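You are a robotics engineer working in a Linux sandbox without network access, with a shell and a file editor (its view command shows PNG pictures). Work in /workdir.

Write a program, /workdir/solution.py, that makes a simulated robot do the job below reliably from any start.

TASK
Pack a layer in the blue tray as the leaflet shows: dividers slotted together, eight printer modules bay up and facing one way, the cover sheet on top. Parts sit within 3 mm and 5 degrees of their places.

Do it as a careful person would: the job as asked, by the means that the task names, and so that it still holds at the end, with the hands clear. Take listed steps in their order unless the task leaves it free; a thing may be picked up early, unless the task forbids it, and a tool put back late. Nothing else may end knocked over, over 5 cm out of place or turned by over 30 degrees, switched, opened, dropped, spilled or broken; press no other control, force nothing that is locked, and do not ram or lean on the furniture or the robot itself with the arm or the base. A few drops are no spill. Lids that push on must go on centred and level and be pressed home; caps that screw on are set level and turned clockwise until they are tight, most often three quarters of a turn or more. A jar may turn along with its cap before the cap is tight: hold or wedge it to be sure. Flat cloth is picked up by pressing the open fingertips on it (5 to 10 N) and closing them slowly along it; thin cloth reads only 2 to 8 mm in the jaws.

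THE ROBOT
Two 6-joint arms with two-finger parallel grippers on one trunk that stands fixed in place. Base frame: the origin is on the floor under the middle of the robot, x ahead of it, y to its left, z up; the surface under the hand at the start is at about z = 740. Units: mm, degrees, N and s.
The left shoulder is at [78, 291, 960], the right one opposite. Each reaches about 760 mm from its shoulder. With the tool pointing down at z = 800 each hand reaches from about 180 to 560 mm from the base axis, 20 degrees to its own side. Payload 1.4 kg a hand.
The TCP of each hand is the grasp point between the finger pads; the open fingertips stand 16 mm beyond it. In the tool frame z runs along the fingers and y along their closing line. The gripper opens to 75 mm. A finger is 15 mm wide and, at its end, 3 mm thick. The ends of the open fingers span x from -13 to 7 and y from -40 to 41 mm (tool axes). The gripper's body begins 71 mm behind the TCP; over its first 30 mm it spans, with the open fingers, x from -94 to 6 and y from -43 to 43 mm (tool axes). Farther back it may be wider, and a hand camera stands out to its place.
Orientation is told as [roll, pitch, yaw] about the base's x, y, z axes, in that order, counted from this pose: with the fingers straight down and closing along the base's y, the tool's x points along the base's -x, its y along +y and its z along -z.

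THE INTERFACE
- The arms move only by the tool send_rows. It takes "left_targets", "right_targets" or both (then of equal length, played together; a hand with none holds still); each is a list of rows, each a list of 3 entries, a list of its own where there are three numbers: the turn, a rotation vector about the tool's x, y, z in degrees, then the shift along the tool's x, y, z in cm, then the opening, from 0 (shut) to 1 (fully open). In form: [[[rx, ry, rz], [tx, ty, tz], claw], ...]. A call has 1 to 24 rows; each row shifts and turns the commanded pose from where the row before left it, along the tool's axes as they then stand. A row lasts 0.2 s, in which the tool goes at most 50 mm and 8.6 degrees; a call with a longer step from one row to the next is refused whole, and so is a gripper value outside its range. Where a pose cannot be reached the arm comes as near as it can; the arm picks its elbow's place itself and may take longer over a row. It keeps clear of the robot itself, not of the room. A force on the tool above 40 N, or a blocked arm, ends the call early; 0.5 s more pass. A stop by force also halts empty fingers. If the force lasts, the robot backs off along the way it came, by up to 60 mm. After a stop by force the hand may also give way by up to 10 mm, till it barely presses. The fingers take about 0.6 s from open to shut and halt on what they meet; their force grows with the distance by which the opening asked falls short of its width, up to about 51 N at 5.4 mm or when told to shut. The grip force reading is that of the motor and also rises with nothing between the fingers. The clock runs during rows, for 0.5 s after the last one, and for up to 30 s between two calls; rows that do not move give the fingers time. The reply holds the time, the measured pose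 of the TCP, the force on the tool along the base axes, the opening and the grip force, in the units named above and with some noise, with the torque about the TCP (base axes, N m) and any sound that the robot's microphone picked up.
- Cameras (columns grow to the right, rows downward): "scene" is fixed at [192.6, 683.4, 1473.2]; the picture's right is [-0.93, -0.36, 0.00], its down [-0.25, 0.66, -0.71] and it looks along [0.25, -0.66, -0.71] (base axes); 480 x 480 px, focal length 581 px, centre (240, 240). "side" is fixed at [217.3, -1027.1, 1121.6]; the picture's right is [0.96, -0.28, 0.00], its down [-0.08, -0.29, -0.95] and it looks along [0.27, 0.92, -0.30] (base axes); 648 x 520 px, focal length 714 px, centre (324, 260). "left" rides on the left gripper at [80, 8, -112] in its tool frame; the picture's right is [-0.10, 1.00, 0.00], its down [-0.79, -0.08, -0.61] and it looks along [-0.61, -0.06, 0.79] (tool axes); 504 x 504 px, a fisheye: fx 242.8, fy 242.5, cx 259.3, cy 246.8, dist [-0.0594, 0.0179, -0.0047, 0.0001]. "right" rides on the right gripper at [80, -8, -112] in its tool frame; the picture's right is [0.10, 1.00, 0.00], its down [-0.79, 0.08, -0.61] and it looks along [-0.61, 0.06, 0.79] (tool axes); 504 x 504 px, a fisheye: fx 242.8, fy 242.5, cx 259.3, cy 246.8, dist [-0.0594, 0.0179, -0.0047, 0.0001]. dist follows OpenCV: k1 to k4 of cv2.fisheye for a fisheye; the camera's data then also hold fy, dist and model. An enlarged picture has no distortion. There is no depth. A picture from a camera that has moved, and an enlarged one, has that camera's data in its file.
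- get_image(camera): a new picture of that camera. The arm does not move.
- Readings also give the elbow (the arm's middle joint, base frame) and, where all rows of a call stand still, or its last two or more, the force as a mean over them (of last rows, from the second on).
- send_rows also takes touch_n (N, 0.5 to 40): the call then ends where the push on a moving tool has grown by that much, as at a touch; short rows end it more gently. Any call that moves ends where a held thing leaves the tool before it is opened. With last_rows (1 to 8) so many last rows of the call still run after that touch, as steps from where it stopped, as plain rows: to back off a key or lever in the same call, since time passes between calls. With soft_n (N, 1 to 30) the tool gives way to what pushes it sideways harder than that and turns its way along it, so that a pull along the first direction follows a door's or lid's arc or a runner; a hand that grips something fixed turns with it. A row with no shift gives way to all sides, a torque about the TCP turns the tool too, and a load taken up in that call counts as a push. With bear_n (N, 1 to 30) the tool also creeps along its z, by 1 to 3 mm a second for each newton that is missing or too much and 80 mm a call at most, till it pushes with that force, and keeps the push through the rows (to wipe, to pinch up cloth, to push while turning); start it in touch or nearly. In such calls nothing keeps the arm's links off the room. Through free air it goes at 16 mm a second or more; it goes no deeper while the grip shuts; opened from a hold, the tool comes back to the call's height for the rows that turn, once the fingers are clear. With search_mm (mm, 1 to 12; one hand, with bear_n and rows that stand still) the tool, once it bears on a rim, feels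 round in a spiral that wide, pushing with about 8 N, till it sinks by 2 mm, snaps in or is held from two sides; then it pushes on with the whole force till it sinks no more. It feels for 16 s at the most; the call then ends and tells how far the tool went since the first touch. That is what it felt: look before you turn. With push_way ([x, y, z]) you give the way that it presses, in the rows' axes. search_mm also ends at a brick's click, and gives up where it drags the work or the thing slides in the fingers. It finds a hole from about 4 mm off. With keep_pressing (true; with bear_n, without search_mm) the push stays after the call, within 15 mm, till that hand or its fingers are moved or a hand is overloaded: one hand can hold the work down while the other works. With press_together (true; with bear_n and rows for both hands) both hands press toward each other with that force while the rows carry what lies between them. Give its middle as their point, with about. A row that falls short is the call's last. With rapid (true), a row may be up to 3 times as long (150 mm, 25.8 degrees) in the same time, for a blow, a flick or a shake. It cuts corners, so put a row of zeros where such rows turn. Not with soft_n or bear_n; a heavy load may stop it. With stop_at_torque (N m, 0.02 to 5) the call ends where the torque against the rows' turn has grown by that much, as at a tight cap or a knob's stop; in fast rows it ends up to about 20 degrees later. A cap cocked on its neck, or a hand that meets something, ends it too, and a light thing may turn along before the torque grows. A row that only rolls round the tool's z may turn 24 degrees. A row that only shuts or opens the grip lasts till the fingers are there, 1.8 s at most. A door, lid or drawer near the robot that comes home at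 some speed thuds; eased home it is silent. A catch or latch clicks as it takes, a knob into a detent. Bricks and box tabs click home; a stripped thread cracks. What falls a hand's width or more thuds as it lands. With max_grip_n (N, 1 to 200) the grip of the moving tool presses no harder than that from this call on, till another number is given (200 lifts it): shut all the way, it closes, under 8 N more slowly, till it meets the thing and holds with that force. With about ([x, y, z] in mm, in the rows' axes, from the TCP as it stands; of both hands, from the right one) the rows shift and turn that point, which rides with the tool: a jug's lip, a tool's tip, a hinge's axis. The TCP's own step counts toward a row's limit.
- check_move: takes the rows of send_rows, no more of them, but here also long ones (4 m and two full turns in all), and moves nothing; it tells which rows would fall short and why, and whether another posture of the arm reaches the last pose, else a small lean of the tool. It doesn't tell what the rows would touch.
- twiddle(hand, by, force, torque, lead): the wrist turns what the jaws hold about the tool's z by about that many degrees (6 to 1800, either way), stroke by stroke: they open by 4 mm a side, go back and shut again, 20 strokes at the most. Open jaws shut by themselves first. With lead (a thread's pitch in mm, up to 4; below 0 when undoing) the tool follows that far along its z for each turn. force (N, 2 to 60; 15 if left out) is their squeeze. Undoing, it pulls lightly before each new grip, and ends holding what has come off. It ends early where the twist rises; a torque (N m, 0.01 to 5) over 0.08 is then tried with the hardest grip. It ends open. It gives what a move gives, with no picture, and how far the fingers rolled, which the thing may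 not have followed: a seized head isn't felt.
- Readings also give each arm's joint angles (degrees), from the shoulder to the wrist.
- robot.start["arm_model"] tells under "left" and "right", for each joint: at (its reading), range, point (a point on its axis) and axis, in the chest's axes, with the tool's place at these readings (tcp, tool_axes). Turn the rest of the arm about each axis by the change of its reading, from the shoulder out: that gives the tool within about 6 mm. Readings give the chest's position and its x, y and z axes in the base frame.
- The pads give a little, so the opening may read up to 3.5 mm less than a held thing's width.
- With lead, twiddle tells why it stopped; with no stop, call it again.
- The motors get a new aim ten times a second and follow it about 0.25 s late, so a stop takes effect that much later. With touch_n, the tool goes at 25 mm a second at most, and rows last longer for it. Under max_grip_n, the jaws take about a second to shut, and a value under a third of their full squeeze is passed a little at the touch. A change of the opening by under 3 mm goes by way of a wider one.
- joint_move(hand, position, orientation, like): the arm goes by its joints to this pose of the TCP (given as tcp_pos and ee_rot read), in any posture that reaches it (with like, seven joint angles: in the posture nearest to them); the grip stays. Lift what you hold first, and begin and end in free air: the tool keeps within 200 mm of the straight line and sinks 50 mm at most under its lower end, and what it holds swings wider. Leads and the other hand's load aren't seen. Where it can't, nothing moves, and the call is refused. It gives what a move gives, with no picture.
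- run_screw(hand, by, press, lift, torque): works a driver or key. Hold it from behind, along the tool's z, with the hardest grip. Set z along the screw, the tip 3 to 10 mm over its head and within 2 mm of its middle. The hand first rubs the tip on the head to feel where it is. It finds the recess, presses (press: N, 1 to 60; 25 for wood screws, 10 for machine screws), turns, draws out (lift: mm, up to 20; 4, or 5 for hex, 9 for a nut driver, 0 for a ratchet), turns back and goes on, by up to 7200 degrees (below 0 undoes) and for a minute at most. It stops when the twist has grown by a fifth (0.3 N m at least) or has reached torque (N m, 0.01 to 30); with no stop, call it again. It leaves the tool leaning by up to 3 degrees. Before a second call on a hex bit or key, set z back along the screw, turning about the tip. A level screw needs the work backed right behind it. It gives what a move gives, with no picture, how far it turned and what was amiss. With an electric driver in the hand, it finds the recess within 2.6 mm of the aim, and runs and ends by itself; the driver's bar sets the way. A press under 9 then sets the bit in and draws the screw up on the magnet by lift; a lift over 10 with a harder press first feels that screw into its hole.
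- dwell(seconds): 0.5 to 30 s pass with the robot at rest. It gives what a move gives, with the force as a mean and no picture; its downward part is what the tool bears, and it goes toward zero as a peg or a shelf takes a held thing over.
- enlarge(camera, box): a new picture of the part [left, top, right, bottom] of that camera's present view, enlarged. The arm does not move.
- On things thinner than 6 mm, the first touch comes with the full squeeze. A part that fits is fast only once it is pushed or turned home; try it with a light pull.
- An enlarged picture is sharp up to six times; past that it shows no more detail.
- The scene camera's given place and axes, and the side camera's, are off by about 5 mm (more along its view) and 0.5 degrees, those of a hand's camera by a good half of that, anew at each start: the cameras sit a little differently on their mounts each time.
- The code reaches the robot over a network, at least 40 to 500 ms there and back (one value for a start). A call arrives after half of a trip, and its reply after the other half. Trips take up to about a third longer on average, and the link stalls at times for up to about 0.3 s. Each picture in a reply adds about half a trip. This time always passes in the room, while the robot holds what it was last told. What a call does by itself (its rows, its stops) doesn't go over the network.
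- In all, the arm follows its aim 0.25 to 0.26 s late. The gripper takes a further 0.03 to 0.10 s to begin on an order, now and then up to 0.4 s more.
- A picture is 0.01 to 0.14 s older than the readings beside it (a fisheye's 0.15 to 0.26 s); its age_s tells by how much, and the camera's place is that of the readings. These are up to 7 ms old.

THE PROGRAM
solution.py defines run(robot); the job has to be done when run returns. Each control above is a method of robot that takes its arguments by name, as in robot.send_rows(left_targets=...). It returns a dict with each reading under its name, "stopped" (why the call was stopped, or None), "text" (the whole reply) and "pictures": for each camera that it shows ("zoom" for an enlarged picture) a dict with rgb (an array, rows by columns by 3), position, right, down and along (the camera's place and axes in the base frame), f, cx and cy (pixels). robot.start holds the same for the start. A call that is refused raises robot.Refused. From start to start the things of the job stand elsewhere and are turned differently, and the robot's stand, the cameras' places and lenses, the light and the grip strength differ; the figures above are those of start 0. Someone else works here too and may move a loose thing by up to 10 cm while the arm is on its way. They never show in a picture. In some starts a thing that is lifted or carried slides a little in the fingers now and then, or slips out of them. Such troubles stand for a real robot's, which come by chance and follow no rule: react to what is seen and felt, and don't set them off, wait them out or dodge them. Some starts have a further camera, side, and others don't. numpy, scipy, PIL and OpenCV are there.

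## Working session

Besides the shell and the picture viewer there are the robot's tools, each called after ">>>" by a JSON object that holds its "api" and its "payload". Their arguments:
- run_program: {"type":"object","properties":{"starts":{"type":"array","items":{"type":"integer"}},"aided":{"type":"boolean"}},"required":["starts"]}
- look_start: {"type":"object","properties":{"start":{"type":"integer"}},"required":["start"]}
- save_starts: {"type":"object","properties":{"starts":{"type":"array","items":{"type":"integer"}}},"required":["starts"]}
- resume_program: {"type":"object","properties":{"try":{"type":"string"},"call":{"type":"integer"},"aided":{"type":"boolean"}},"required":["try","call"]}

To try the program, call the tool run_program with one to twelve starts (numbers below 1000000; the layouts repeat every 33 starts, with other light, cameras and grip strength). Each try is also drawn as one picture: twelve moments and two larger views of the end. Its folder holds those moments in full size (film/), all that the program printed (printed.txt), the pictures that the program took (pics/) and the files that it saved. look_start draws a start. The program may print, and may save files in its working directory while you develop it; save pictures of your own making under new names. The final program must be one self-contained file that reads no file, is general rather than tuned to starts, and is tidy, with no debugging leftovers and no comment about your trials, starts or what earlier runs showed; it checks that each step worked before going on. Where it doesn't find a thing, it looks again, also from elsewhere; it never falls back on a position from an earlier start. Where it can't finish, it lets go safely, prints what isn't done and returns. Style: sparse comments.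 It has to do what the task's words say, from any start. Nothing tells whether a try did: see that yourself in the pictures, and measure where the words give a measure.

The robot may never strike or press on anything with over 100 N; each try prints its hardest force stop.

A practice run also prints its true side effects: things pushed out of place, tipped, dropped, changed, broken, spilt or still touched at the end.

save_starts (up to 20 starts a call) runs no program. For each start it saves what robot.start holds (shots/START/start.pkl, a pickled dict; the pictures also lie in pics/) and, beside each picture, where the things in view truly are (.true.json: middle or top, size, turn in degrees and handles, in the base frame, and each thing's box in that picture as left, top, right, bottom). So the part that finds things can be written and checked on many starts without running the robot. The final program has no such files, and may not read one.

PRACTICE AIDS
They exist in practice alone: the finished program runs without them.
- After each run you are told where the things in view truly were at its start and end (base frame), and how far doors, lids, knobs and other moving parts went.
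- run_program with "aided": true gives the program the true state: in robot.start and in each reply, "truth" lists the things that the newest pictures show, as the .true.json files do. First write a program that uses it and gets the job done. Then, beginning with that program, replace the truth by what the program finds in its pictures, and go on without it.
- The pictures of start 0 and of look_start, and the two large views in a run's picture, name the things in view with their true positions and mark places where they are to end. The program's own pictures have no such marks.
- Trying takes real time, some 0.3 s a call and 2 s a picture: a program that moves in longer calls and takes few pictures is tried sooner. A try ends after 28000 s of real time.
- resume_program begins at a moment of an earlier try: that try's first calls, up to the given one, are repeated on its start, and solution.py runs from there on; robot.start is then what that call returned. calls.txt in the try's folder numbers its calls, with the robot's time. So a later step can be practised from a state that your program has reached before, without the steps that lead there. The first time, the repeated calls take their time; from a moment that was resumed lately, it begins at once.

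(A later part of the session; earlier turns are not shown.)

```bash
cd /workdir; ls; ls dev; wc -l dev/*.py; cat build.py
```

```text
build.py
dev
dev_old
dev_v2
layouts.png
m.png
m2.png
m3.png
mont.py
pics
runs
shots
solution.py
start0
truth.txt
truthtab.py
arm.py
ba_mod.py
base0.py
base1.py
dbg.py
eyes.py
find.py
fstat.py
k0.py
kin.py
kinerr.pkl
kinerr.py
kinfit.py
layouts.py
log.py
mock.py
modposes.pkl
modules.py
mv.py
plan0.py
refine.py
shapes.py
strips.py
t.py
vis.py
x1.py
x2.py
x3.py
   316 dev/arm.py
    62 dev/ba_mod.py
    32 dev/base0.py
    39 dev/base1.py
    46 dev/dbg.py
   175 dev/eyes.py
    74 dev/find.py
    15 dev/fstat.py
    19 dev/k0.py
   200 dev/kin.py
    23 dev/kinerr.py
    34 dev/kinfit.py
     8 dev/layouts.py
    42 dev/log.py
    55 dev/mock.py
   317 dev/modules.py
    16 dev/mv.py
    40 dev/plan0.py
    41 dev/refine.py
    86 dev/shapes.py
   253 dev/strips.py
    11 dev/t.py
   260 dev/vis.py
    49 dev/x1.py
     8 dev/x2.py
    18 dev/x3.py
  2239 total
import sys,re
final='final' in sys.argv
parts=[a for a in sys.argv[1:] if a!='final'] or ['kin','vis','shapes','arm','find','plan','job']
out=[] if final else [open('dev/log.py').read()]
for p in parts:
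    L=[]
    for l in open(f'dev/{p}.py').read().split('\n'):
        if l.endswith('# dev') and (final or re.match(r'from \w+ import \*',l)): continue
        L.append(l)
    out.append('\n'.join(L).strip('\n')+'\n')
open('solution.py','w').write('\n\n'.join(out))
```

```bash
cd /workdir; cat dev/kin.py dev/vis.py
```

```text
import collections
import itertools
import math

import numpy as np
import cv2
from scipy.spatial import ConvexHull
from scipy.spatial.transform import Rotation

DOWN = np.diag([-1.0, 1.0, -1.0])


def rx(a):
    c, s = math.cos(math.radians(a)), math.sin(math.radians(a))
    return np.array([[1, 0, 0], [0, c, -s], [0, s, c]])


def ry(a):
    c, s = math.cos(math.radians(a)), math.sin(math.radians(a))
    return np.array([[c, 0, s], [0, 1, 0], [-s, 0, c]])


def rz(a):
    c, s = math.cos(math.radians(a)), math.sin(math.radians(a))
    return np.array([[c, -s, 0], [s, c, 0], [0, 0, 1]])


def frame(p=(0, 0, 0), R=None):
    T = np.eye(4)
    T[:3, 3] = p
    if R is not None:
        T[:3, :3] = R
    return T


def inv(T):
    return frame(-T[:3, :3].T @ T[:3, 3], T[:3, :3].T)


def apply(T, pts):
    return np.asarray(pts, float) @ T[:3, :3].T + T[:3, 3]


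def rotvec(R):
    axis = np.array([R[2, 1] - R[1, 2], R[0, 2] - R[2, 0], R[1, 0] - R[0, 1]]) / 2
    sine, cosine = math.sqrt(axis @ axis), (np.trace(R) - 1) / 2
    if cosine < -0.99:
        return np.degrees(Rotation.from_matrix(R).as_rotvec())
    return axis * math.degrees(math.atan2(sine, cosine) / max(sine, 1e-12))


def turn(v):
    return cv2.Rodrigues(np.radians(np.asarray(v, float)))[0]


def twist(v):
    return frame(v[:3], turn(v[3:]))


def untwist(T):
    return np.r_[T[:3, 3], rotvec(T[:3, :3])]


def adjoint(T):
    """Turns a twist (mm, degrees) in the frame T into one in T's parent."""
    R = T[:3, :3]
    return np.block([[R, np.radians(np.cross(T[:3, 3], R.T)).T], [np.zeros((3, 3)), R]])


def between(A, B, s):
    return frame(A[:3, 3] + s * (B[:3, 3] - A[:3, 3]), A[:3, :3] @ turn(s * rotvec(A[:3, :3].T @ B[:3, :3])))


def lifted(T, dz):
    return frame([0, 0, dz]) @ T


def level(T, z):
    return frame([T[0, 3], T[1, 3], z], rz(yaw_of(T)))


def pointing(p, yaw=0.0, tilt=0.0, lean=0.0):
    """A tool frame: turned by yaw, tilted about the closing line (away from the camera), leant across it."""
    return frame(p, rz(yaw) @ ry(-tilt) @ rx(lean) @ DOWN)


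def box(x, y, z):
    return np.array([(a, b, c) for a in x for b in y for c in z], float)


def ramp(x, low, high):
    return np.clip((x - low) / (high - low), 0, 1)


def wrap(a):
    return (a + 180.0) % 360.0 - 180.0


def yaw_of(T):
    return math.degrees(math.atan2(T[1, 0], T[0, 0]))


def rpy_frame(p, rpy):
    return frame(p, rz(rpy[2]) @ ry(rpy[1]) @ rx(rpy[0]) @ DOWN)


UPPER, FORE, FORE_ANGLE, WRIST = 264.0, math.hypot(245, 60), math.degrees(math.atan2(60, 245)), 74.0
TCP_FROM_WRIST = np.array([44.0, 0.0, 166.3])
Q_LOW = np.array([-110.0, -25, 14, -88, -88, -118])
Q_HIGH = np.array([110.0, 118, 175, 88, 88, 118])


def root(side):
    return np.array([60.0, 300.0 if side == "left" else -300.0, 960.0])


def chain(side, q):
    """Shoulder, elbow, wrist joint, wrist centre and tool frame for joint angles q."""
    R1 = rz(q[0])
    shoulder = root(side) + R1 @ [20.0, 0, 0]
    elbow = shoulder + R1 @ ry(q[1]) @ [0, 0, UPPER]
    joint4 = elbow + R1 @ ry(q[1] + q[2] - 90) @ [245.0, 0, 60.0]
    R4 = R1 @ ry(q[1] + q[2] + q[3] - 180)
    wrist = joint4 + R4 @ [0, 0, -WRIST]
    R = R4 @ rx(q[4]) @ rz(q[5]) @ DOWN
    return shoulder, elbow, joint4, wrist, frame(wrist + R @ TCP_FROM_WRIST, R)


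def fk(side, q):
    return chain(side, q)[4]


def ik(side, T):
    """Joint angles for a tool frame, or None beyond the arm's length; limits are not applied."""
    w = T[:3, 3] - T[:3, :3] @ TCP_FROM_WRIST - root(side)
    q1 = math.degrees(math.atan2(w[1], w[0]))
    M = rz(-q1) @ T[:3, :3] @ DOWN
    pitch = math.atan2(M[0, 2], M[2, 2])
    q5 = -math.degrees(math.asin(max(-1.0, min(1.0, M[1, 2]))))
    q6 = math.degrees(math.atan2(M[1, 0], M[1, 1]))
    r = math.hypot(w[0], w[1]) - 20.0 + WRIST * math.sin(pitch)
    h = w[2] + WRIST * math.cos(pitch)
    c = (r * r + h * h - UPPER ** 2 - FORE ** 2) / (2 * UPPER * FORE)
    if abs(c) > 1:
        return None
    bend = math.acos(c)
    q2 = math.degrees(math.atan2(r, h) - math.atan2(FORE * math.sin(bend), UPPER + FORE * c))
    q3 = math.degrees(bend) + FORE_ANGLE
    return np.array([q1, q2, q3, wrap(math.degrees(pitch) + 180 - q2 - q3), q5, q6])


def margin(q):
    return -1.0 if q is None else float(min((q - Q_LOW).min(), (Q_HIGH - q).min()))


HAND_BALLS = np.array([(-8, 0, 21, 44), (-21, 0, -24, 71), (-28, 0, -53, 83), (-79, 0, -76, 78), (-44, 0, -170, 77),
                       (84, 0, -129, 36)], float)


def stand_gap(side, T):
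    """How far a hand stays outside the zone round the robot's stand in which it would be held back."""
    x, y, z = apply(T, HAND_BALLS[:, :3]).T
    plate = np.array([x - 141, np.abs(y) - 405, z - 851, 777 - z])
    column = np.array([np.hypot(x - root(side)[0], y - root(side)[1]) - 35, z - 980])
    mast = np.array([np.hypot(x, y) - 70])
    gaps = [np.linalg.norm(np.maximum(d, 0), axis=0) + np.minimum(d.max(0), 0) for d in (plate, column, mast)]
    return float((np.min(gaps, 0) - HAND_BALLS[:, 3]).min())


def skeleton(side, q):
    shoulder, elbow, joint4, wrist, T = chain(side, q)
    links = [np.linspace(a, b, 5)[1:] for a, b in ((shoulder, elbow), (elbow, joint4))]
    return np.vstack(links + [apply(T, HAND_BALLS[:, :3])])


def apart(a, b):
    return float(np.linalg.norm(a[:, None] - b, axis=2).min())


def jacobian(side, q):
    """Tool shift (mm) and turn (degrees), base axes, per degree of each joint."""
    shoulder, elbow, joint4, wrist, T = chain(side, q)
    R1 = rz(q[0])
    R4 = R1 @ ry(q[1] + q[2] + q[3] - 180)
    axes = np.array([[0, 0, 1.0], R1[:, 1], R1[:, 1], R1[:, 1], R4[:, 0], -T[:3, 2]])
    points = np.array([root(side), shoulder, elbow, joint4, wrist, wrist])
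    return np.vstack([np.radians(np.cross(axes, T[:3, 3] - points)).T, axes.T])


def read_joints(side, reply):
    """Joint angles, refined with the finer TCP reading."""
    a = reply[side + "_joint angles"]
    s = -1.0 if side == "left" else 1.0
    q = np.array([s * a[0], a[1], a[3], a[4], -s * (a[5] - 90), -s * a[6]])
    T = fk(side, q)
    M = rpy_frame(reply[side + "_tcp_pos"], reply[side + "_ee_rot"])
    w = np.array([0.4] * 3 + [1.0] * 3)
    A = np.vstack([jacobian(side, q) * w[:, None], np.eye(6)])
    b = np.r_[np.r_[M[:3, 3] - T[:3, 3], rotvec(M[:3, :3] @ T[:3, :3].T)] * w, np.zeros(6)]
    return q + np.linalg.lstsq(A, b, rcond=None)[0]
from kin import *  # dev
from log import *  # dev

NONE, BLUE, DARK, TAN, WHITE, MIXED = range(6)
MAT = np.array([61.0, 120.0, 133.0])


class View:
    """A picture with its lens model and the body that stands for its camera."""

    def __init__(self, pic, camera, mat=None):
        self.pic = pic  # dev
        self.camera = camera
        self.rgb = np.asarray(pic["rgb"], np.float32)
        self.f = np.array([pic["f"], pic.get("fy", pic["f"])], float)
        self.c = np.array([pic["cx"], pic["cy"]], float) - 0.5
        self.k = np.asarray(pic["dist"], float) if "dist" in pic else None
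        self.size = np.array(self.rgb.shape[1::-1])
        self.soft = cv2.GaussianBlur(self.rgb, (0, 0), 0.7)
        pixels = self.soft[::4, ::4].reshape(-1, 3)
        r, g, b = pixels.T
        on_mat = (g > 1.6 * r) & (g > 50) & (b < 1.3 * g)
        self.mat = np.median(pixels[on_mat], 0) if mat is None and on_mat.sum() > 150 else mat
        if self.mat is None:
            self.mat = MAT

    def _bend(self, t):
        return t * (1 + t ** 2 * (self.k[0] + t ** 2 * (self.k[1] + t ** 2 * (self.k[2] + t ** 2 * self.k[3]))))

    def project(self, X):
        if self.k is None:
            return self.c + self.f * X[..., :2] / np.maximum(X[..., 2:], 1e-3)
        r = np.maximum(np.hypot(X[..., 0], X[..., 1]), 1e-9)
        t = np.minimum(np.arctan2(r, X[..., 2]), 1.6)
        return self.c + self.f * X[..., :2] * (self._bend(t) / r)[..., None]

    def pixels(self, points):
        return self.project(apply(inv(self.camera.world), points))

    def rays(self, uv):
        p = (np.asarray(uv, float) - self.c) / self.f
        r = np.maximum(np.hypot(p[..., 0], p[..., 1]), 1e-9)
        t = np.arctan(r)
        if self.k is not None:
            t = r.copy()
            for _ in range(6):
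                t = np.minimum(t + r - self._bend(t), 1.6)
        return np.concatenate([p * (np.sin(t) / r)[..., None], np.cos(t)[..., None]], -1)

    def inside(self, uv, pad=2.0):
        ok = np.all((uv > pad) & (uv < self.size - 1 - pad), -1)
        if self.k is not None:
            ok &= np.hypot(uv[..., 0] - self.c[0], uv[..., 1] - self.c[1]) < 250 - pad
        return ok

    def sample(self, uv, image=None):
        image = self.soft if image is None else image
        m = uv.astype(np.float32)
        return cv2.remap(image, m[..., 0], m[..., 1], cv2.INTER_LINEAR, borderMode=cv2.BORDER_REPLICATE)


class Shape:
    """A union of convex parts, with points along their edges."""

    def __init__(self, parts, spacing):
        hulls, points = [], []
        for vertices, material in parts:
            hull = ConvexHull(vertices)
            hulls.append(np.unique(hull.equations.round(5) + 0.0, axis=0))
            for i, (tri, near) in enumerate(zip(hull.simplices, hull.neighbors)):
                for k in range(3):
                    n1, n2 = hull.equations[i, :3], hull.equations[near[k], :3]
                    a, b = hull.points[np.delete(tri, k)]
                    length = np.linalg.norm(b - a)
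                    if near[k] < i or n1 @ n2 > 0.99999 or length < 0.45 * spacing:
                        continue
                    count = max(1, round(length / spacing))
                    for s in (np.arange(count) + 0.5) / count:
                        points.append(np.r_[a + s * (b - a), (b - a) / length, n1, n2, material])
        self.planes = np.tile([0, 0, 0, -1.0], (len(hulls), max(map(len, hulls)), 1))
        for i, h in enumerate(hulls):
            self.planes[i, :len(h)] = h
        self.materials = np.array([m for _, m in parts])
        self.parts = [v for v, _ in parts]
        self.bounds = box(*zip(np.vstack(self.parts).min(0), np.vstack(self.parts).max(0)))
        self.radius = np.linalg.norm(self.bounds[-1] - self.bounds[0]) / 2
        self.middles = np.array([(v.min(0) + v.max(0)) / 2 for v, _ in parts])
        self.radii = np.array([np.linalg.norm(v - m, axis=1).max() for (v, _), m in zip(parts, self.middles)])
        e = np.array(points)
        e = e[self.distance(e[:, :3]) > -0.05]
        self.point, self.tangent, self.n1, self.n2, self.material = e[:, :3], e[:, 3:6], e[:, 6:9], e[:, 9:12], e[:, 12]

    def distance(self, X):
        """A lower bound of the distance to the shape; negative inside."""
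        return (np.einsum("pfk,nk->npf", self.planes[..., :3], X) + self.planes[..., 3]).max(2).min(1)

    def cast(self, origin, dirs):
        """Range and material of the first hit along each unit ray."""
        depth, material = np.full(len(dirs), np.inf), np.zeros(len(dirs), int)
        to = self.middles - origin
        ray, part = np.nonzero((to ** 2).sum(1) - (dirs @ to.T) ** 2 < self.radii ** 2)
        if len(ray):
            slope = np.einsum("nfk,nk->nf", self.planes[part, :, :3], dirs[ray]) + 1e-12
            t = -(self.planes[..., :3] @ origin + self.planes[..., 3])[part] / slope
            enter = np.where(slope < 0, t, 0).max(1)
            hit = np.nonzero(enter < np.where(slope > 0, t, np.inf).min(1))[0]
            hit = hit[np.argsort(-enter[hit])]
            depth[ray[hit]], material[ray[hit]] = enter[hit], self.materials[part[hit]]
        return depth, material


class Body:
    """A shape at a pose, in the base frame or on the body that carries it."""

    def __init__(self, shape, pose, on=None):
        self.shape, self.pose, self.on = shape, pose.copy(), on
        self.seen, self.shares = 0, np.zeros(3)
        self.cov = np.eye(6) * 1e6

    @property
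    def world(self):
        return self.pose if self.on is None else self.on.world @ self.pose

    @property
    def corners(self):
        return apply(self.world, self.shape.bounds)

    @property
    def spread(self):
        return np.sqrt(np.diag(self.cov))

    @property
    def score(self):
        """The share of its edges that matched, in the worse of its two level directions."""
        return float(self.shares[:2].min())

    def lineage(self):
        return [self] + ([] if self.on is None else self.on.lineage())

    def put_on(self, carrier):
        self.pose = self.world if carrier is None else inv(carrier.world) @ self.world
        self.on = carrier


def cast_all(placed, dirs):
    depth, material = np.full(len(dirs), np.inf), np.zeros(len(dirs), int)
    for shape, T in placed:
        middle = apply(T, shape.bounds.mean(0))
        i = np.nonzero(middle @ middle - np.maximum(dirs @ middle, 0) ** 2 < shape.radius ** 2)[0]
        if len(i):
            d, m = shape.cast(-T[:3, :3].T @ T[:3, 3], dirs[i] @ T[:3, :3])
            nearer = d < depth[i]
            depth[i[nearer]], material[i[nearer]] = d[nearer], m[nearer]
    return depth, material


def outline(view, shape, T, placed, limit=450):
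    """Edge points of a shape, at T from the camera, that show between two materials."""
    eye = -T[:3, :3].T @ T[:3, 3]
    look = shape.point - eye
    f1, f2 = (look * shape.n1).sum(1) < 0, (look * shape.n2).sum(1) < 0
    X = apply(T, shape.point)
    uv = view.project(X)
    i = np.nonzero(((f1 ^ f2) | (f1 & (shape.material == WHITE))) & view.inside(uv, 5) & (X[:, 2] > 5))[0]
    X, uv = X[i], uv[i]
    along = view.project(X + 0.1 * shape.tangent[i] @ T[:3, :3].T) - uv
    speed = np.linalg.norm(along, axis=1) + 1e-9
    normal = along[:, ::-1] * [1, -1] / speed[:, None]
    reach = np.linalg.norm(X, axis=1)
    steps = np.array([-2.2, -0.5, 0.0, 0.5, 2.2])
    depth, material = cast_all(placed, view.rays(uv[:, None] + steps[:, None] * normal[:, None]).reshape(-1, 3))
    depth, material = depth.reshape(-1, 5), material.reshape(-1, 5)
    a, b = material[:, 1], material[:, 3]
    ok = (a != b) & (a == material[:, 0]) & (b == material[:, 4]) & (np.maximum(a, b) != MIXED)
    ok &= (depth[:, 2] > reach - 1.0) & (speed > 0.02 * view.f[0] / reach)
    ok &= (a == shape.material[i]) | (b == shape.material[i])
    keep = np.nonzero(ok)[0]
    if len(keep) > limit:
        keep = keep[np.linspace(0, len(keep) - 1, limit).astype(int)]
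    normal = normal * np.where(b > a, 1, -1)[:, None]
    return shape.point[i[keep]], uv[keep], normal[keep], np.maximum(a, b)[keep], reach[keep]


def match_edges(view, uv, normal, kind, radius):
    """Offset along each normal of the best edge into the leading material, whether there is one, and its weight."""
    step = 0.5 if radius.max() < 8 else 1.0
    inward = round(2 / step)
    half = int(min(radius.max(), 60) / step) + 1
    offsets = np.arange(-half - 1, half + inward + 1) * step
    at = uv[:, None] + offsets[None, :, None] * normal[:, None]
    side = (normal[:, ::-1] * [1, -1])[:, None]
    rgb = sum(view.sample(at + s * side) for s in (-1.5, 0, 1.5)) * (MAT / view.mat / 3) + 1
    r, g, b, low, high = rgb[..., 0], rgb[..., 1], rgb[..., 2], rgb.min(2), rgb.max(2)
    which = [kind[:, None] == k for k in (WHITE, TAN, DARK)]
    level = np.select(which, [low, r - b, 0.9 * low - 1.6 * high], 2.5 * (b - 1.11 * g))
    belongs = np.select(which, [ramp(low / high, 0.6, 0.75), ramp(r / b, 0.85, 1.1), ramp(low - high, -60, -35)],
                        ramp(b / g, 1.15, 1.22))
    rise = np.gradient(level, step, axis=1) * view.inside(at, 1)
    size = 2 * half + 1
    left, mid, right = rise[:, :size], rise[:, 1:size + 1], rise[:, 2:size + 2]
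    offsets = offsets[1:size + 1]
    far = np.abs(offsets) / radius[:, None]
    merit = np.minimum(mid, 30) * belongs[:, 1 + inward:]
    merit = np.where((mid >= left) & (mid > right) & (merit > 3) & (far <= 1), merit * (1 - 0.6 * far), 0)
    n, j = np.arange(len(uv)), merit.argmax(1)
    curve = np.minimum(left[n, j] - 2 * mid[n, j] + right[n, j], -1e-6)
    shift = offsets[j] + step * np.clip(0.5 * (left[n, j] - right[n, j]) / curve, -1, 1)
    return shift, merit[n, j] > 0, np.clip(mid[n, j] / 12, 0, 1)


def pixel_jacobian(view, T, points, normal):
    """Pixels of a body's points, and their change along the normals per twist of the body."""
    X = apply(T, points)
    uv = view.project(X)
    grad = np.stack([((view.project(X + 0.01 * e) - uv) * normal).sum(1) * 100 for e in np.eye(3)], 1) @ T[:3, :3]
    return uv, np.c_[grad, np.radians(np.cross(points, grad))]


def fit(views, bodies, measured, free, radii):
    """Moves the free bodies (body: sigma) till the edges of the measured ones match; search radii in mm."""
    slot = {b: slice(6 * i, 6 * i + 6) for i, b in enumerate(free)}
    start = {b: b.pose.copy() for b in free}
    prior = np.concatenate([1 / np.maximum(sigma, 1e-4) ** 2 for sigma in free.values()])
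    for radius in radii:
        found = []
        for view in views:
            to_camera = inv(view.camera.world)
            placed = [(b.shape, to_camera @ b.world) for b in bodies]
            for b in measured:
                points, uv, normal, kind, reach = outline(view, b.shape, to_camera @ b.world, placed)
                if len(points):
                    span = np.maximum(radius * view.f[0] / reach, 2.0)
                    shift, ok, weight = match_edges(view, uv, normal, kind, span)
                    found.append((b, view, points, uv + shift[:, None] * normal, normal, weight * ok, span, reach))
        for step in range(3):
            H = np.diag(prior)
            g = -prior * np.concatenate([untwist(inv(start[b]) @ b.pose) for b in free])
            tally = {b: np.zeros((2, 3)) for b in measured}
            for b, view, points, edge, normal, weight, span, reach in found:
                uv, own = pixel_jacobian(view, inv(view.camera.world) @ b.world, points, normal)
                J = np.zeros((len(points), len(prior)))
                for sign, line in ((1, b.lineage()), (-1, view.camera.lineage())):
                    for carrier in line:
                        if carrier in free:
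                            J[:, slot[carrier]] += sign * own @ adjoint(inv(b.world) @ carrier.world)
                e = ((edge - uv) * normal).sum(1)
                w = weight / (np.maximum(0.45, span / (3 + 2 * step)) ** 2 + e ** 2) / 6
                H += (J.T * w) @ J
                g += J.T @ (w * e)
                across = own[:, :3] ** 2 / (own[:, :3] ** 2).sum(1, keepdims=True)
                close = (weight > 0) & (np.abs(e) < np.maximum(1.0, 0.6 * view.f[0] / reach))
                tally[b] += [across[close].sum(0), across.sum(0)]
            delta = np.linalg.solve(H, g)
            for b in free:
                b.pose = b.pose @ twist(delta[slot[b]])
    cov = np.linalg.inv(H)
    for b in free:
        b.cov = cov[slot[b], slot[b]]
    for b, (matched, seen) in tally.items():
        b.seen, b.shares = round(seen.sum()), (matched + 1) / (seen + 2)
```

```bash
cd /workdir; cat dev/shapes.py dev/find.py
```

```text
from vis import *  # dev

TABLE = 740.0


def prism(axis, span, polygon):
    return np.array([np.insert(np.array(p, float), axis, s) for p in polygon for s in span])


def circle(a, b, r, n=10):
    return [(a + r * math.cos(t), b + r * math.sin(t)) for t in np.arange(n) * 2 * math.pi / n]


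def tray_shape(L=165.5, W=71.5, H=22.0, wall=3.0, r=1.2, floor=4.0, rb=1.0):
    c = 0.293 * r
    def section(o):
        s, o = np.sign(o), abs(o)
        return [(s * a, z) for a, z in [(o - rb, 0), (o - .293 * rb, .293 * rb), (o, rb), (o, H - r), (o - c, H - c), (o - r, H), (o - wall + r, H),
                                        (o - wall + c, H - c), (o - wall, H - r), (o - wall, 0)]]
    parts = [(box((-L + 1, L - 1), (-W + 1, W - 1), (0.5, floor)), BLUE)]
    for s in (-1, 1):
        parts.append((prism(0, (-L + 1, L - 1), section(s * W)), BLUE))
        parts.append((prism(1, (-W + 1, W - 1), section(s * L)), BLUE))
    return Shape(parts, 4.0)


def finger_shape(sign, tip=16.0, xf=5.3, b0=-7.1, b1=-29.8, b2=-50, t0=2.9, t1=6.8, t2=14.1, g0=0, g1=0.8, g2=2.3, zk=26.5):
    def ring(z, back, inner, thick):
        return box((back, xf), (sign * inner, sign * (inner + thick)), (z,))
    rings = [ring(tip, b0, g0, t0), ring(tip - zk, b1, g1, t1), ring(tip - 48, b2, g2, t2), ring(tip - 76, -94, 1.5, 25), ring(tip - 88, -94, 1.5, 25)]
    return Shape([(np.vstack(rings[i:i + 2]), DARK if i < 2 else MIXED) for i in range(4)], 1.5)


def module_shape():
    """x runs from the gears to the lever, y toward the print head, z out of the bay."""
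    plate = ([(7.8, -16), (-15.2, -16), (-24.1, -11.3), (-29.8, -0.8), (-30, 9.5), (-28.2, 11.4), (10.1, 11.4), (10.1, -8.1)],
             [(5.2, -8.1), (10.1, -8.1), (24.9, -5.3), (24.7, 11.3), (21.6, 14.4), (7.8, 14.4), (5.2, 11.4)],
             [(-30, 9.5), (-25.3, 14.4), (-13.2, 14.4), (-10.8, 11.4), (-10.8, 9.5)])
    parts = [(prism(0, (30 * s, 32 * s), p), DARK) for p in plate for s in (-1, 1)]
    bay = [(-28.7, 11.5), (-28.9, 0), (-27, -5.5), (-23.5, -10.3), (-19.3, -13.2), (-14.5, -15), (7, -15.2), (9, -7), (9, 10.5)]
    parts += [(prism(0, (-31, 31), bay), DARK), (box((-31, 31), (8, 22.6), (-7.6, 11.2)), DARK), (box((-28, 28), (15, 19), (11, 12.3)), DARK),
              (box((-27.2, 27.2), (19, 23.6), (12.3, 13.7)), WHITE), (box((-27.2, 27.2), (22.6, 23.6), (8.6, 13.7)), WHITE),
              (box((-7.5, 3), (22, 25.5), (-3, 6)), MIXED), (box((-19.8, -13.7), (22, 28.5), (0, 6)), MIXED),
              (box((13, 23), (22, 25), (-1, 5)), MIXED),
              (box((31, 35), (11.7, 20.2), (9, 14)), MIXED),
              (prism(0, (-36.3, -31), circle(11.2, 9, 3.3, 6)), MIXED), (prism(0, (-36.3, -31), circle(18.2, 1.4, 4.5, 6)), MIXED),
              (box((-35, -31), (-13.4, -5.8), (-3.2, 7)), MIXED), (box((31, 35), (-17, 7), (-8.8, 4.6)), MIXED),
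              (box((-35, -31), (-3.2, 3.8), (-2, 8.8)), DARK)]
    for s in (-1, 1):
        parts += [(box((31 * s, 34.8 * s), (-22.1, -12.8), (1.8, 9.5)), DARK),
                  (box((31 * s, 34.8 * s), (12.8, 22.4), (-4, 6)), DARK),
                  (box((28.1 * s, 30.1 * s), (9.7, 23.4), (10, 14)), MIXED)]
    return Shape(parts, 2.5)


def divider_shape(length, slots, up, gap=1.9, flare=1.6):
    """x along the strip, z up from its middle; the slots open upward or downward."""
    half = length / 2
    parts = [(box((-half, half), (-1.5, 1.5), (0, -11 * up)), TAN)]
    for a, b in zip([None] + slots, slots + [None]):
        left = [(-half, 0), (-half, 11)] if a is None else [(a + gap, 0), (a + gap, 8), (a + gap + flare, 11)]
        right = [(half, 0), (half, 11)] if b is None else [(b - gap, 0), (b - gap, 8), (b - gap - flare, 11)]
        parts.append((prism(1, (-1.5, 1.5), [(x, z * up) for x, z in left + right]), TAN))
    return Shape(parts, 2.0)


def cover_shape(hole=14.0, apart=24.0):
    """x along the sheet, the origin in its middle."""
    parts = [(box((-170, 170), (hole * s, 76 * s), (-1.5, 1.5)), TAN) for s in (-1, 1)]
    parts += [(box(((apart + hole) * s, 170 * s), (-hole, hole), (-1.5, 1.5)), TAN) for s in (-1, 1)]
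    parts.append((box((hole - apart, apart - hole), (-hole, hole), (-1.5, 1.5)), TAN))
    for x in (-apart, apart):
        rim = circle(x, 0, hole, 12)
        for a, b in zip(rim, rim[1:] + rim[:1]):
            corner = (x + math.copysign(hole, a[0] + b[0] - 2 * x), math.copysign(hole, a[1] + b[1]))
            parts.append((prism(2, (-1.5, 1.5), [a, b, corner]), TAN))
    return Shape(parts, 4.0)


TRAY, MODULE, COVER = tray_shape(), module_shape(), cover_shape()
LONG, SHORT = divider_shape(324, [-82, 0, 82], 1), divider_shape(136, [0], -1)
RACK = Shape([(box((-60, 60), (-56, 56), (0, 5)), DARK)]
             + [(box((34 * s, 60 * s), (-56, 56), (0, 13)), DARK) for s in (-1, 1)], 4.0)
FINGERS = {s: finger_shape(s) for s in (-1, 1)}
PALM = Shape([(box((-96, 8), (-50, 50), (-170, -66)), MIXED), (box((-80, -8), (-36, 36), (-300, -170)), MIXED)], 50.0)
NAMES = {id(v): k for k, v in dict(TRAY=TRAY, MODULE=MODULE, COVER=COVER, LONG=LONG, SHORT=SHORT, RACK=RACK, FM=FINGERS[-1], FP=FINGERS[1], PALM=PALM).items()}  # dev
from arm import *  # dev


def overhead(view, riders, centre, reach, z, cell):
    """Colour classes on a level grid at height z, and the base position of the grid's first cell."""
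    steps = np.arange(-reach, reach + 1e-6, cell)
    X = np.stack(np.broadcast_arrays(centre[0] + steps[None], centre[1] + steps[:, None], z), -1)
    uv = view.pixels(X)
    hidden = np.zeros(view.rgb.shape[:2], np.uint8)
    for body in riders:
        for part in body.shape.parts:
            spots = np.concatenate([(part[:, None] * s + part[None] * (1 - s)).reshape(-1, 3) for s in (0.25, 0.5)])
            spots = np.clip(view.pixels(apply(body.world, spots)), -3000, 3000)
            cv2.fillConvexPoly(hidden, cv2.convexHull(spots.astype(np.int32)), 1)
    valid = view.inside(uv) & (view.sample(uv, cv2.dilate(hidden, np.ones((7, 7), np.uint8))) == 0)
    rgb = view.sample(uv, view.rgb) * (MAT / view.mat) + 1
    r, g, b = cv2.GaussianBlur(rgb, (0, 0), 0.6).transpose(2, 0, 1)
    blue = ramp(b / g, 1.18, 1.26) * ramp(b / r, 1.35, 1.5) * ramp(b, 40, 70)
    tan = ramp(r / b, 1.1, 1.35) * ramp(r, 45, 75) * ramp(b / g, 0.35, 0.5)
    mat = ramp(g / r, 1.25, 1.5) * ramp(g, 30, 55) * (1 - blue)
    dark = (1 - mat) * (1 - blue) * (1 - tan) * ramp(-g, -150, -95)
    size = 2 * round(6 / cell) + 1
    ridge = cv2.morphologyEx(rgb.min(2).astype(np.float32), cv2.MORPH_TOPHAT, np.ones((size, size), np.uint8))
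    white = ramp(ridge, 15, 80) * (1 - tan)
    maps = dict(blue=blue, tan=tan, mat=mat, dark=dark, white=white, seen=valid)
    return {k: (m * valid).astype(np.float32) for k, m in maps.items()}, X[0, 0]


def band(x, y, near, far):
    return [(-x, x, y + near, y + far), (-x, x, -y - far, -y - near), (x + near, x + far, -y, y), (-x - far, -x - near, -y, y)]


# How things look from above: height of the origin under the top, grid cell, step and period of yaw,
# and (colour, weight, rectangles) terms.
PATTERNS = {
    TRAY: (22, 3.0, 3, 180, [("blue", 1, [(-165, 165, -71, 71)]), ("mat", -1, [(-165, 165, -71, 71)]),
                             ("blue", -0.7, band(165, 71, 3, 30)), ("mat", 0.3, band(165, 71, 3, 30))]),
    COVER: (1.5, 3.0, 3, 180, [("tan", 1.2, [(-170, 170, -76, 76)]), ("tan", -0.8, band(170, 76, 3, 22)),
                               ("tan", -0.4, [(-33, -15, -9, 9), (15, 33, -9, 9)])]),
    LONG: (11, 2.0, 1.5, 180, [("tan", 1.2, [(-162, 162, -2.5, 2.5)]), ("tan", -1, band(162, 3, 3, 22))]),
    SHORT: (11, 2.0, 3, 180, [("tan", 1.2, [(-68, 68, -2.5, 2.5)]), ("tan", -0.7, band(68, 3, 3, 22)),
                              ("tan", -0.6, [(-90, -74, -3, 3), (74, 90, -3, 3)])]),
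    RACK: (13, 2.0, 3, 180, [("dark", 1, [(-60, 60, -56, 56)]), ("dark", -0.8, band(60, 56, 3, 16)),
                             ("tan", 0.5, [(-60, 60, y - 5, y + 5) for y in (-45, -15, 15, 45)])]),
    MODULE: (13, 1.5, 7.5, 360, [("white", 0.8, [(-27, 27, 19, 23.5)]), ("white", -0.5, [(-27, 27, -24, 8)]),
                                 ("dark", 0.6, [(-31, 31, -28, 10)]), ("dark", -0.3, band(35, 29, 2, 12))]),
}


def locate(view, riders, shape, top, centre, reach, count=1, apart=40.0):
    """The likeliest level poses of a shape near a place, as (merit, pose), for a given height of its top."""
    drop, cell, step, period, terms = PATTERNS[shape]
    half = math.ceil(max(math.hypot(max(-r[0], r[1]), max(-r[2], r[3])) for _, _, rects in terms for r in rects) / cell)
    maps, corner = overhead(view, riders, centre, cell * (half + round(reach / cell)), top, cell)
    gy, gx = np.mgrid[-half:half + 1, -half:half + 1] * cell
    best = angle = None
    for yaw in np.arange(0, period, step):
        c, s = math.cos(math.radians(yaw)), math.sin(math.radians(yaw))
        x, y = c * gx + s * gy, c * gy - s * gx
        kernels = {}
        for colour, weight, rects in terms:
            mask = sum((x >= r[0]) & (x <= r[1]) & (y >= r[2]) & (y <= r[3]) for r in rects)
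            kernels[colour] = kernels.get(colour, 0) + weight * mask / mask.sum()
        merit = sum(cv2.matchTemplate(maps[k], v.astype(np.float32), cv2.TM_CCORR) for k, v in kernels.items())
        if best is None:
            best, angle = merit, np.zeros_like(merit)
        angle[merit > best] = yaw
        best = np.maximum(best, merit)
    found = []
    for _ in range(count):
        j, i = np.unravel_index(best.argmax(), best.shape)
        found.append((float(best[j, i]), frame(corner + [(i + half) * cell, (j + half) * cell, -drop], rz(angle[j, i]))))
        cv2.circle(best, (int(i), int(j)), round(apart / cell), -1.0, -1)
    return found
```

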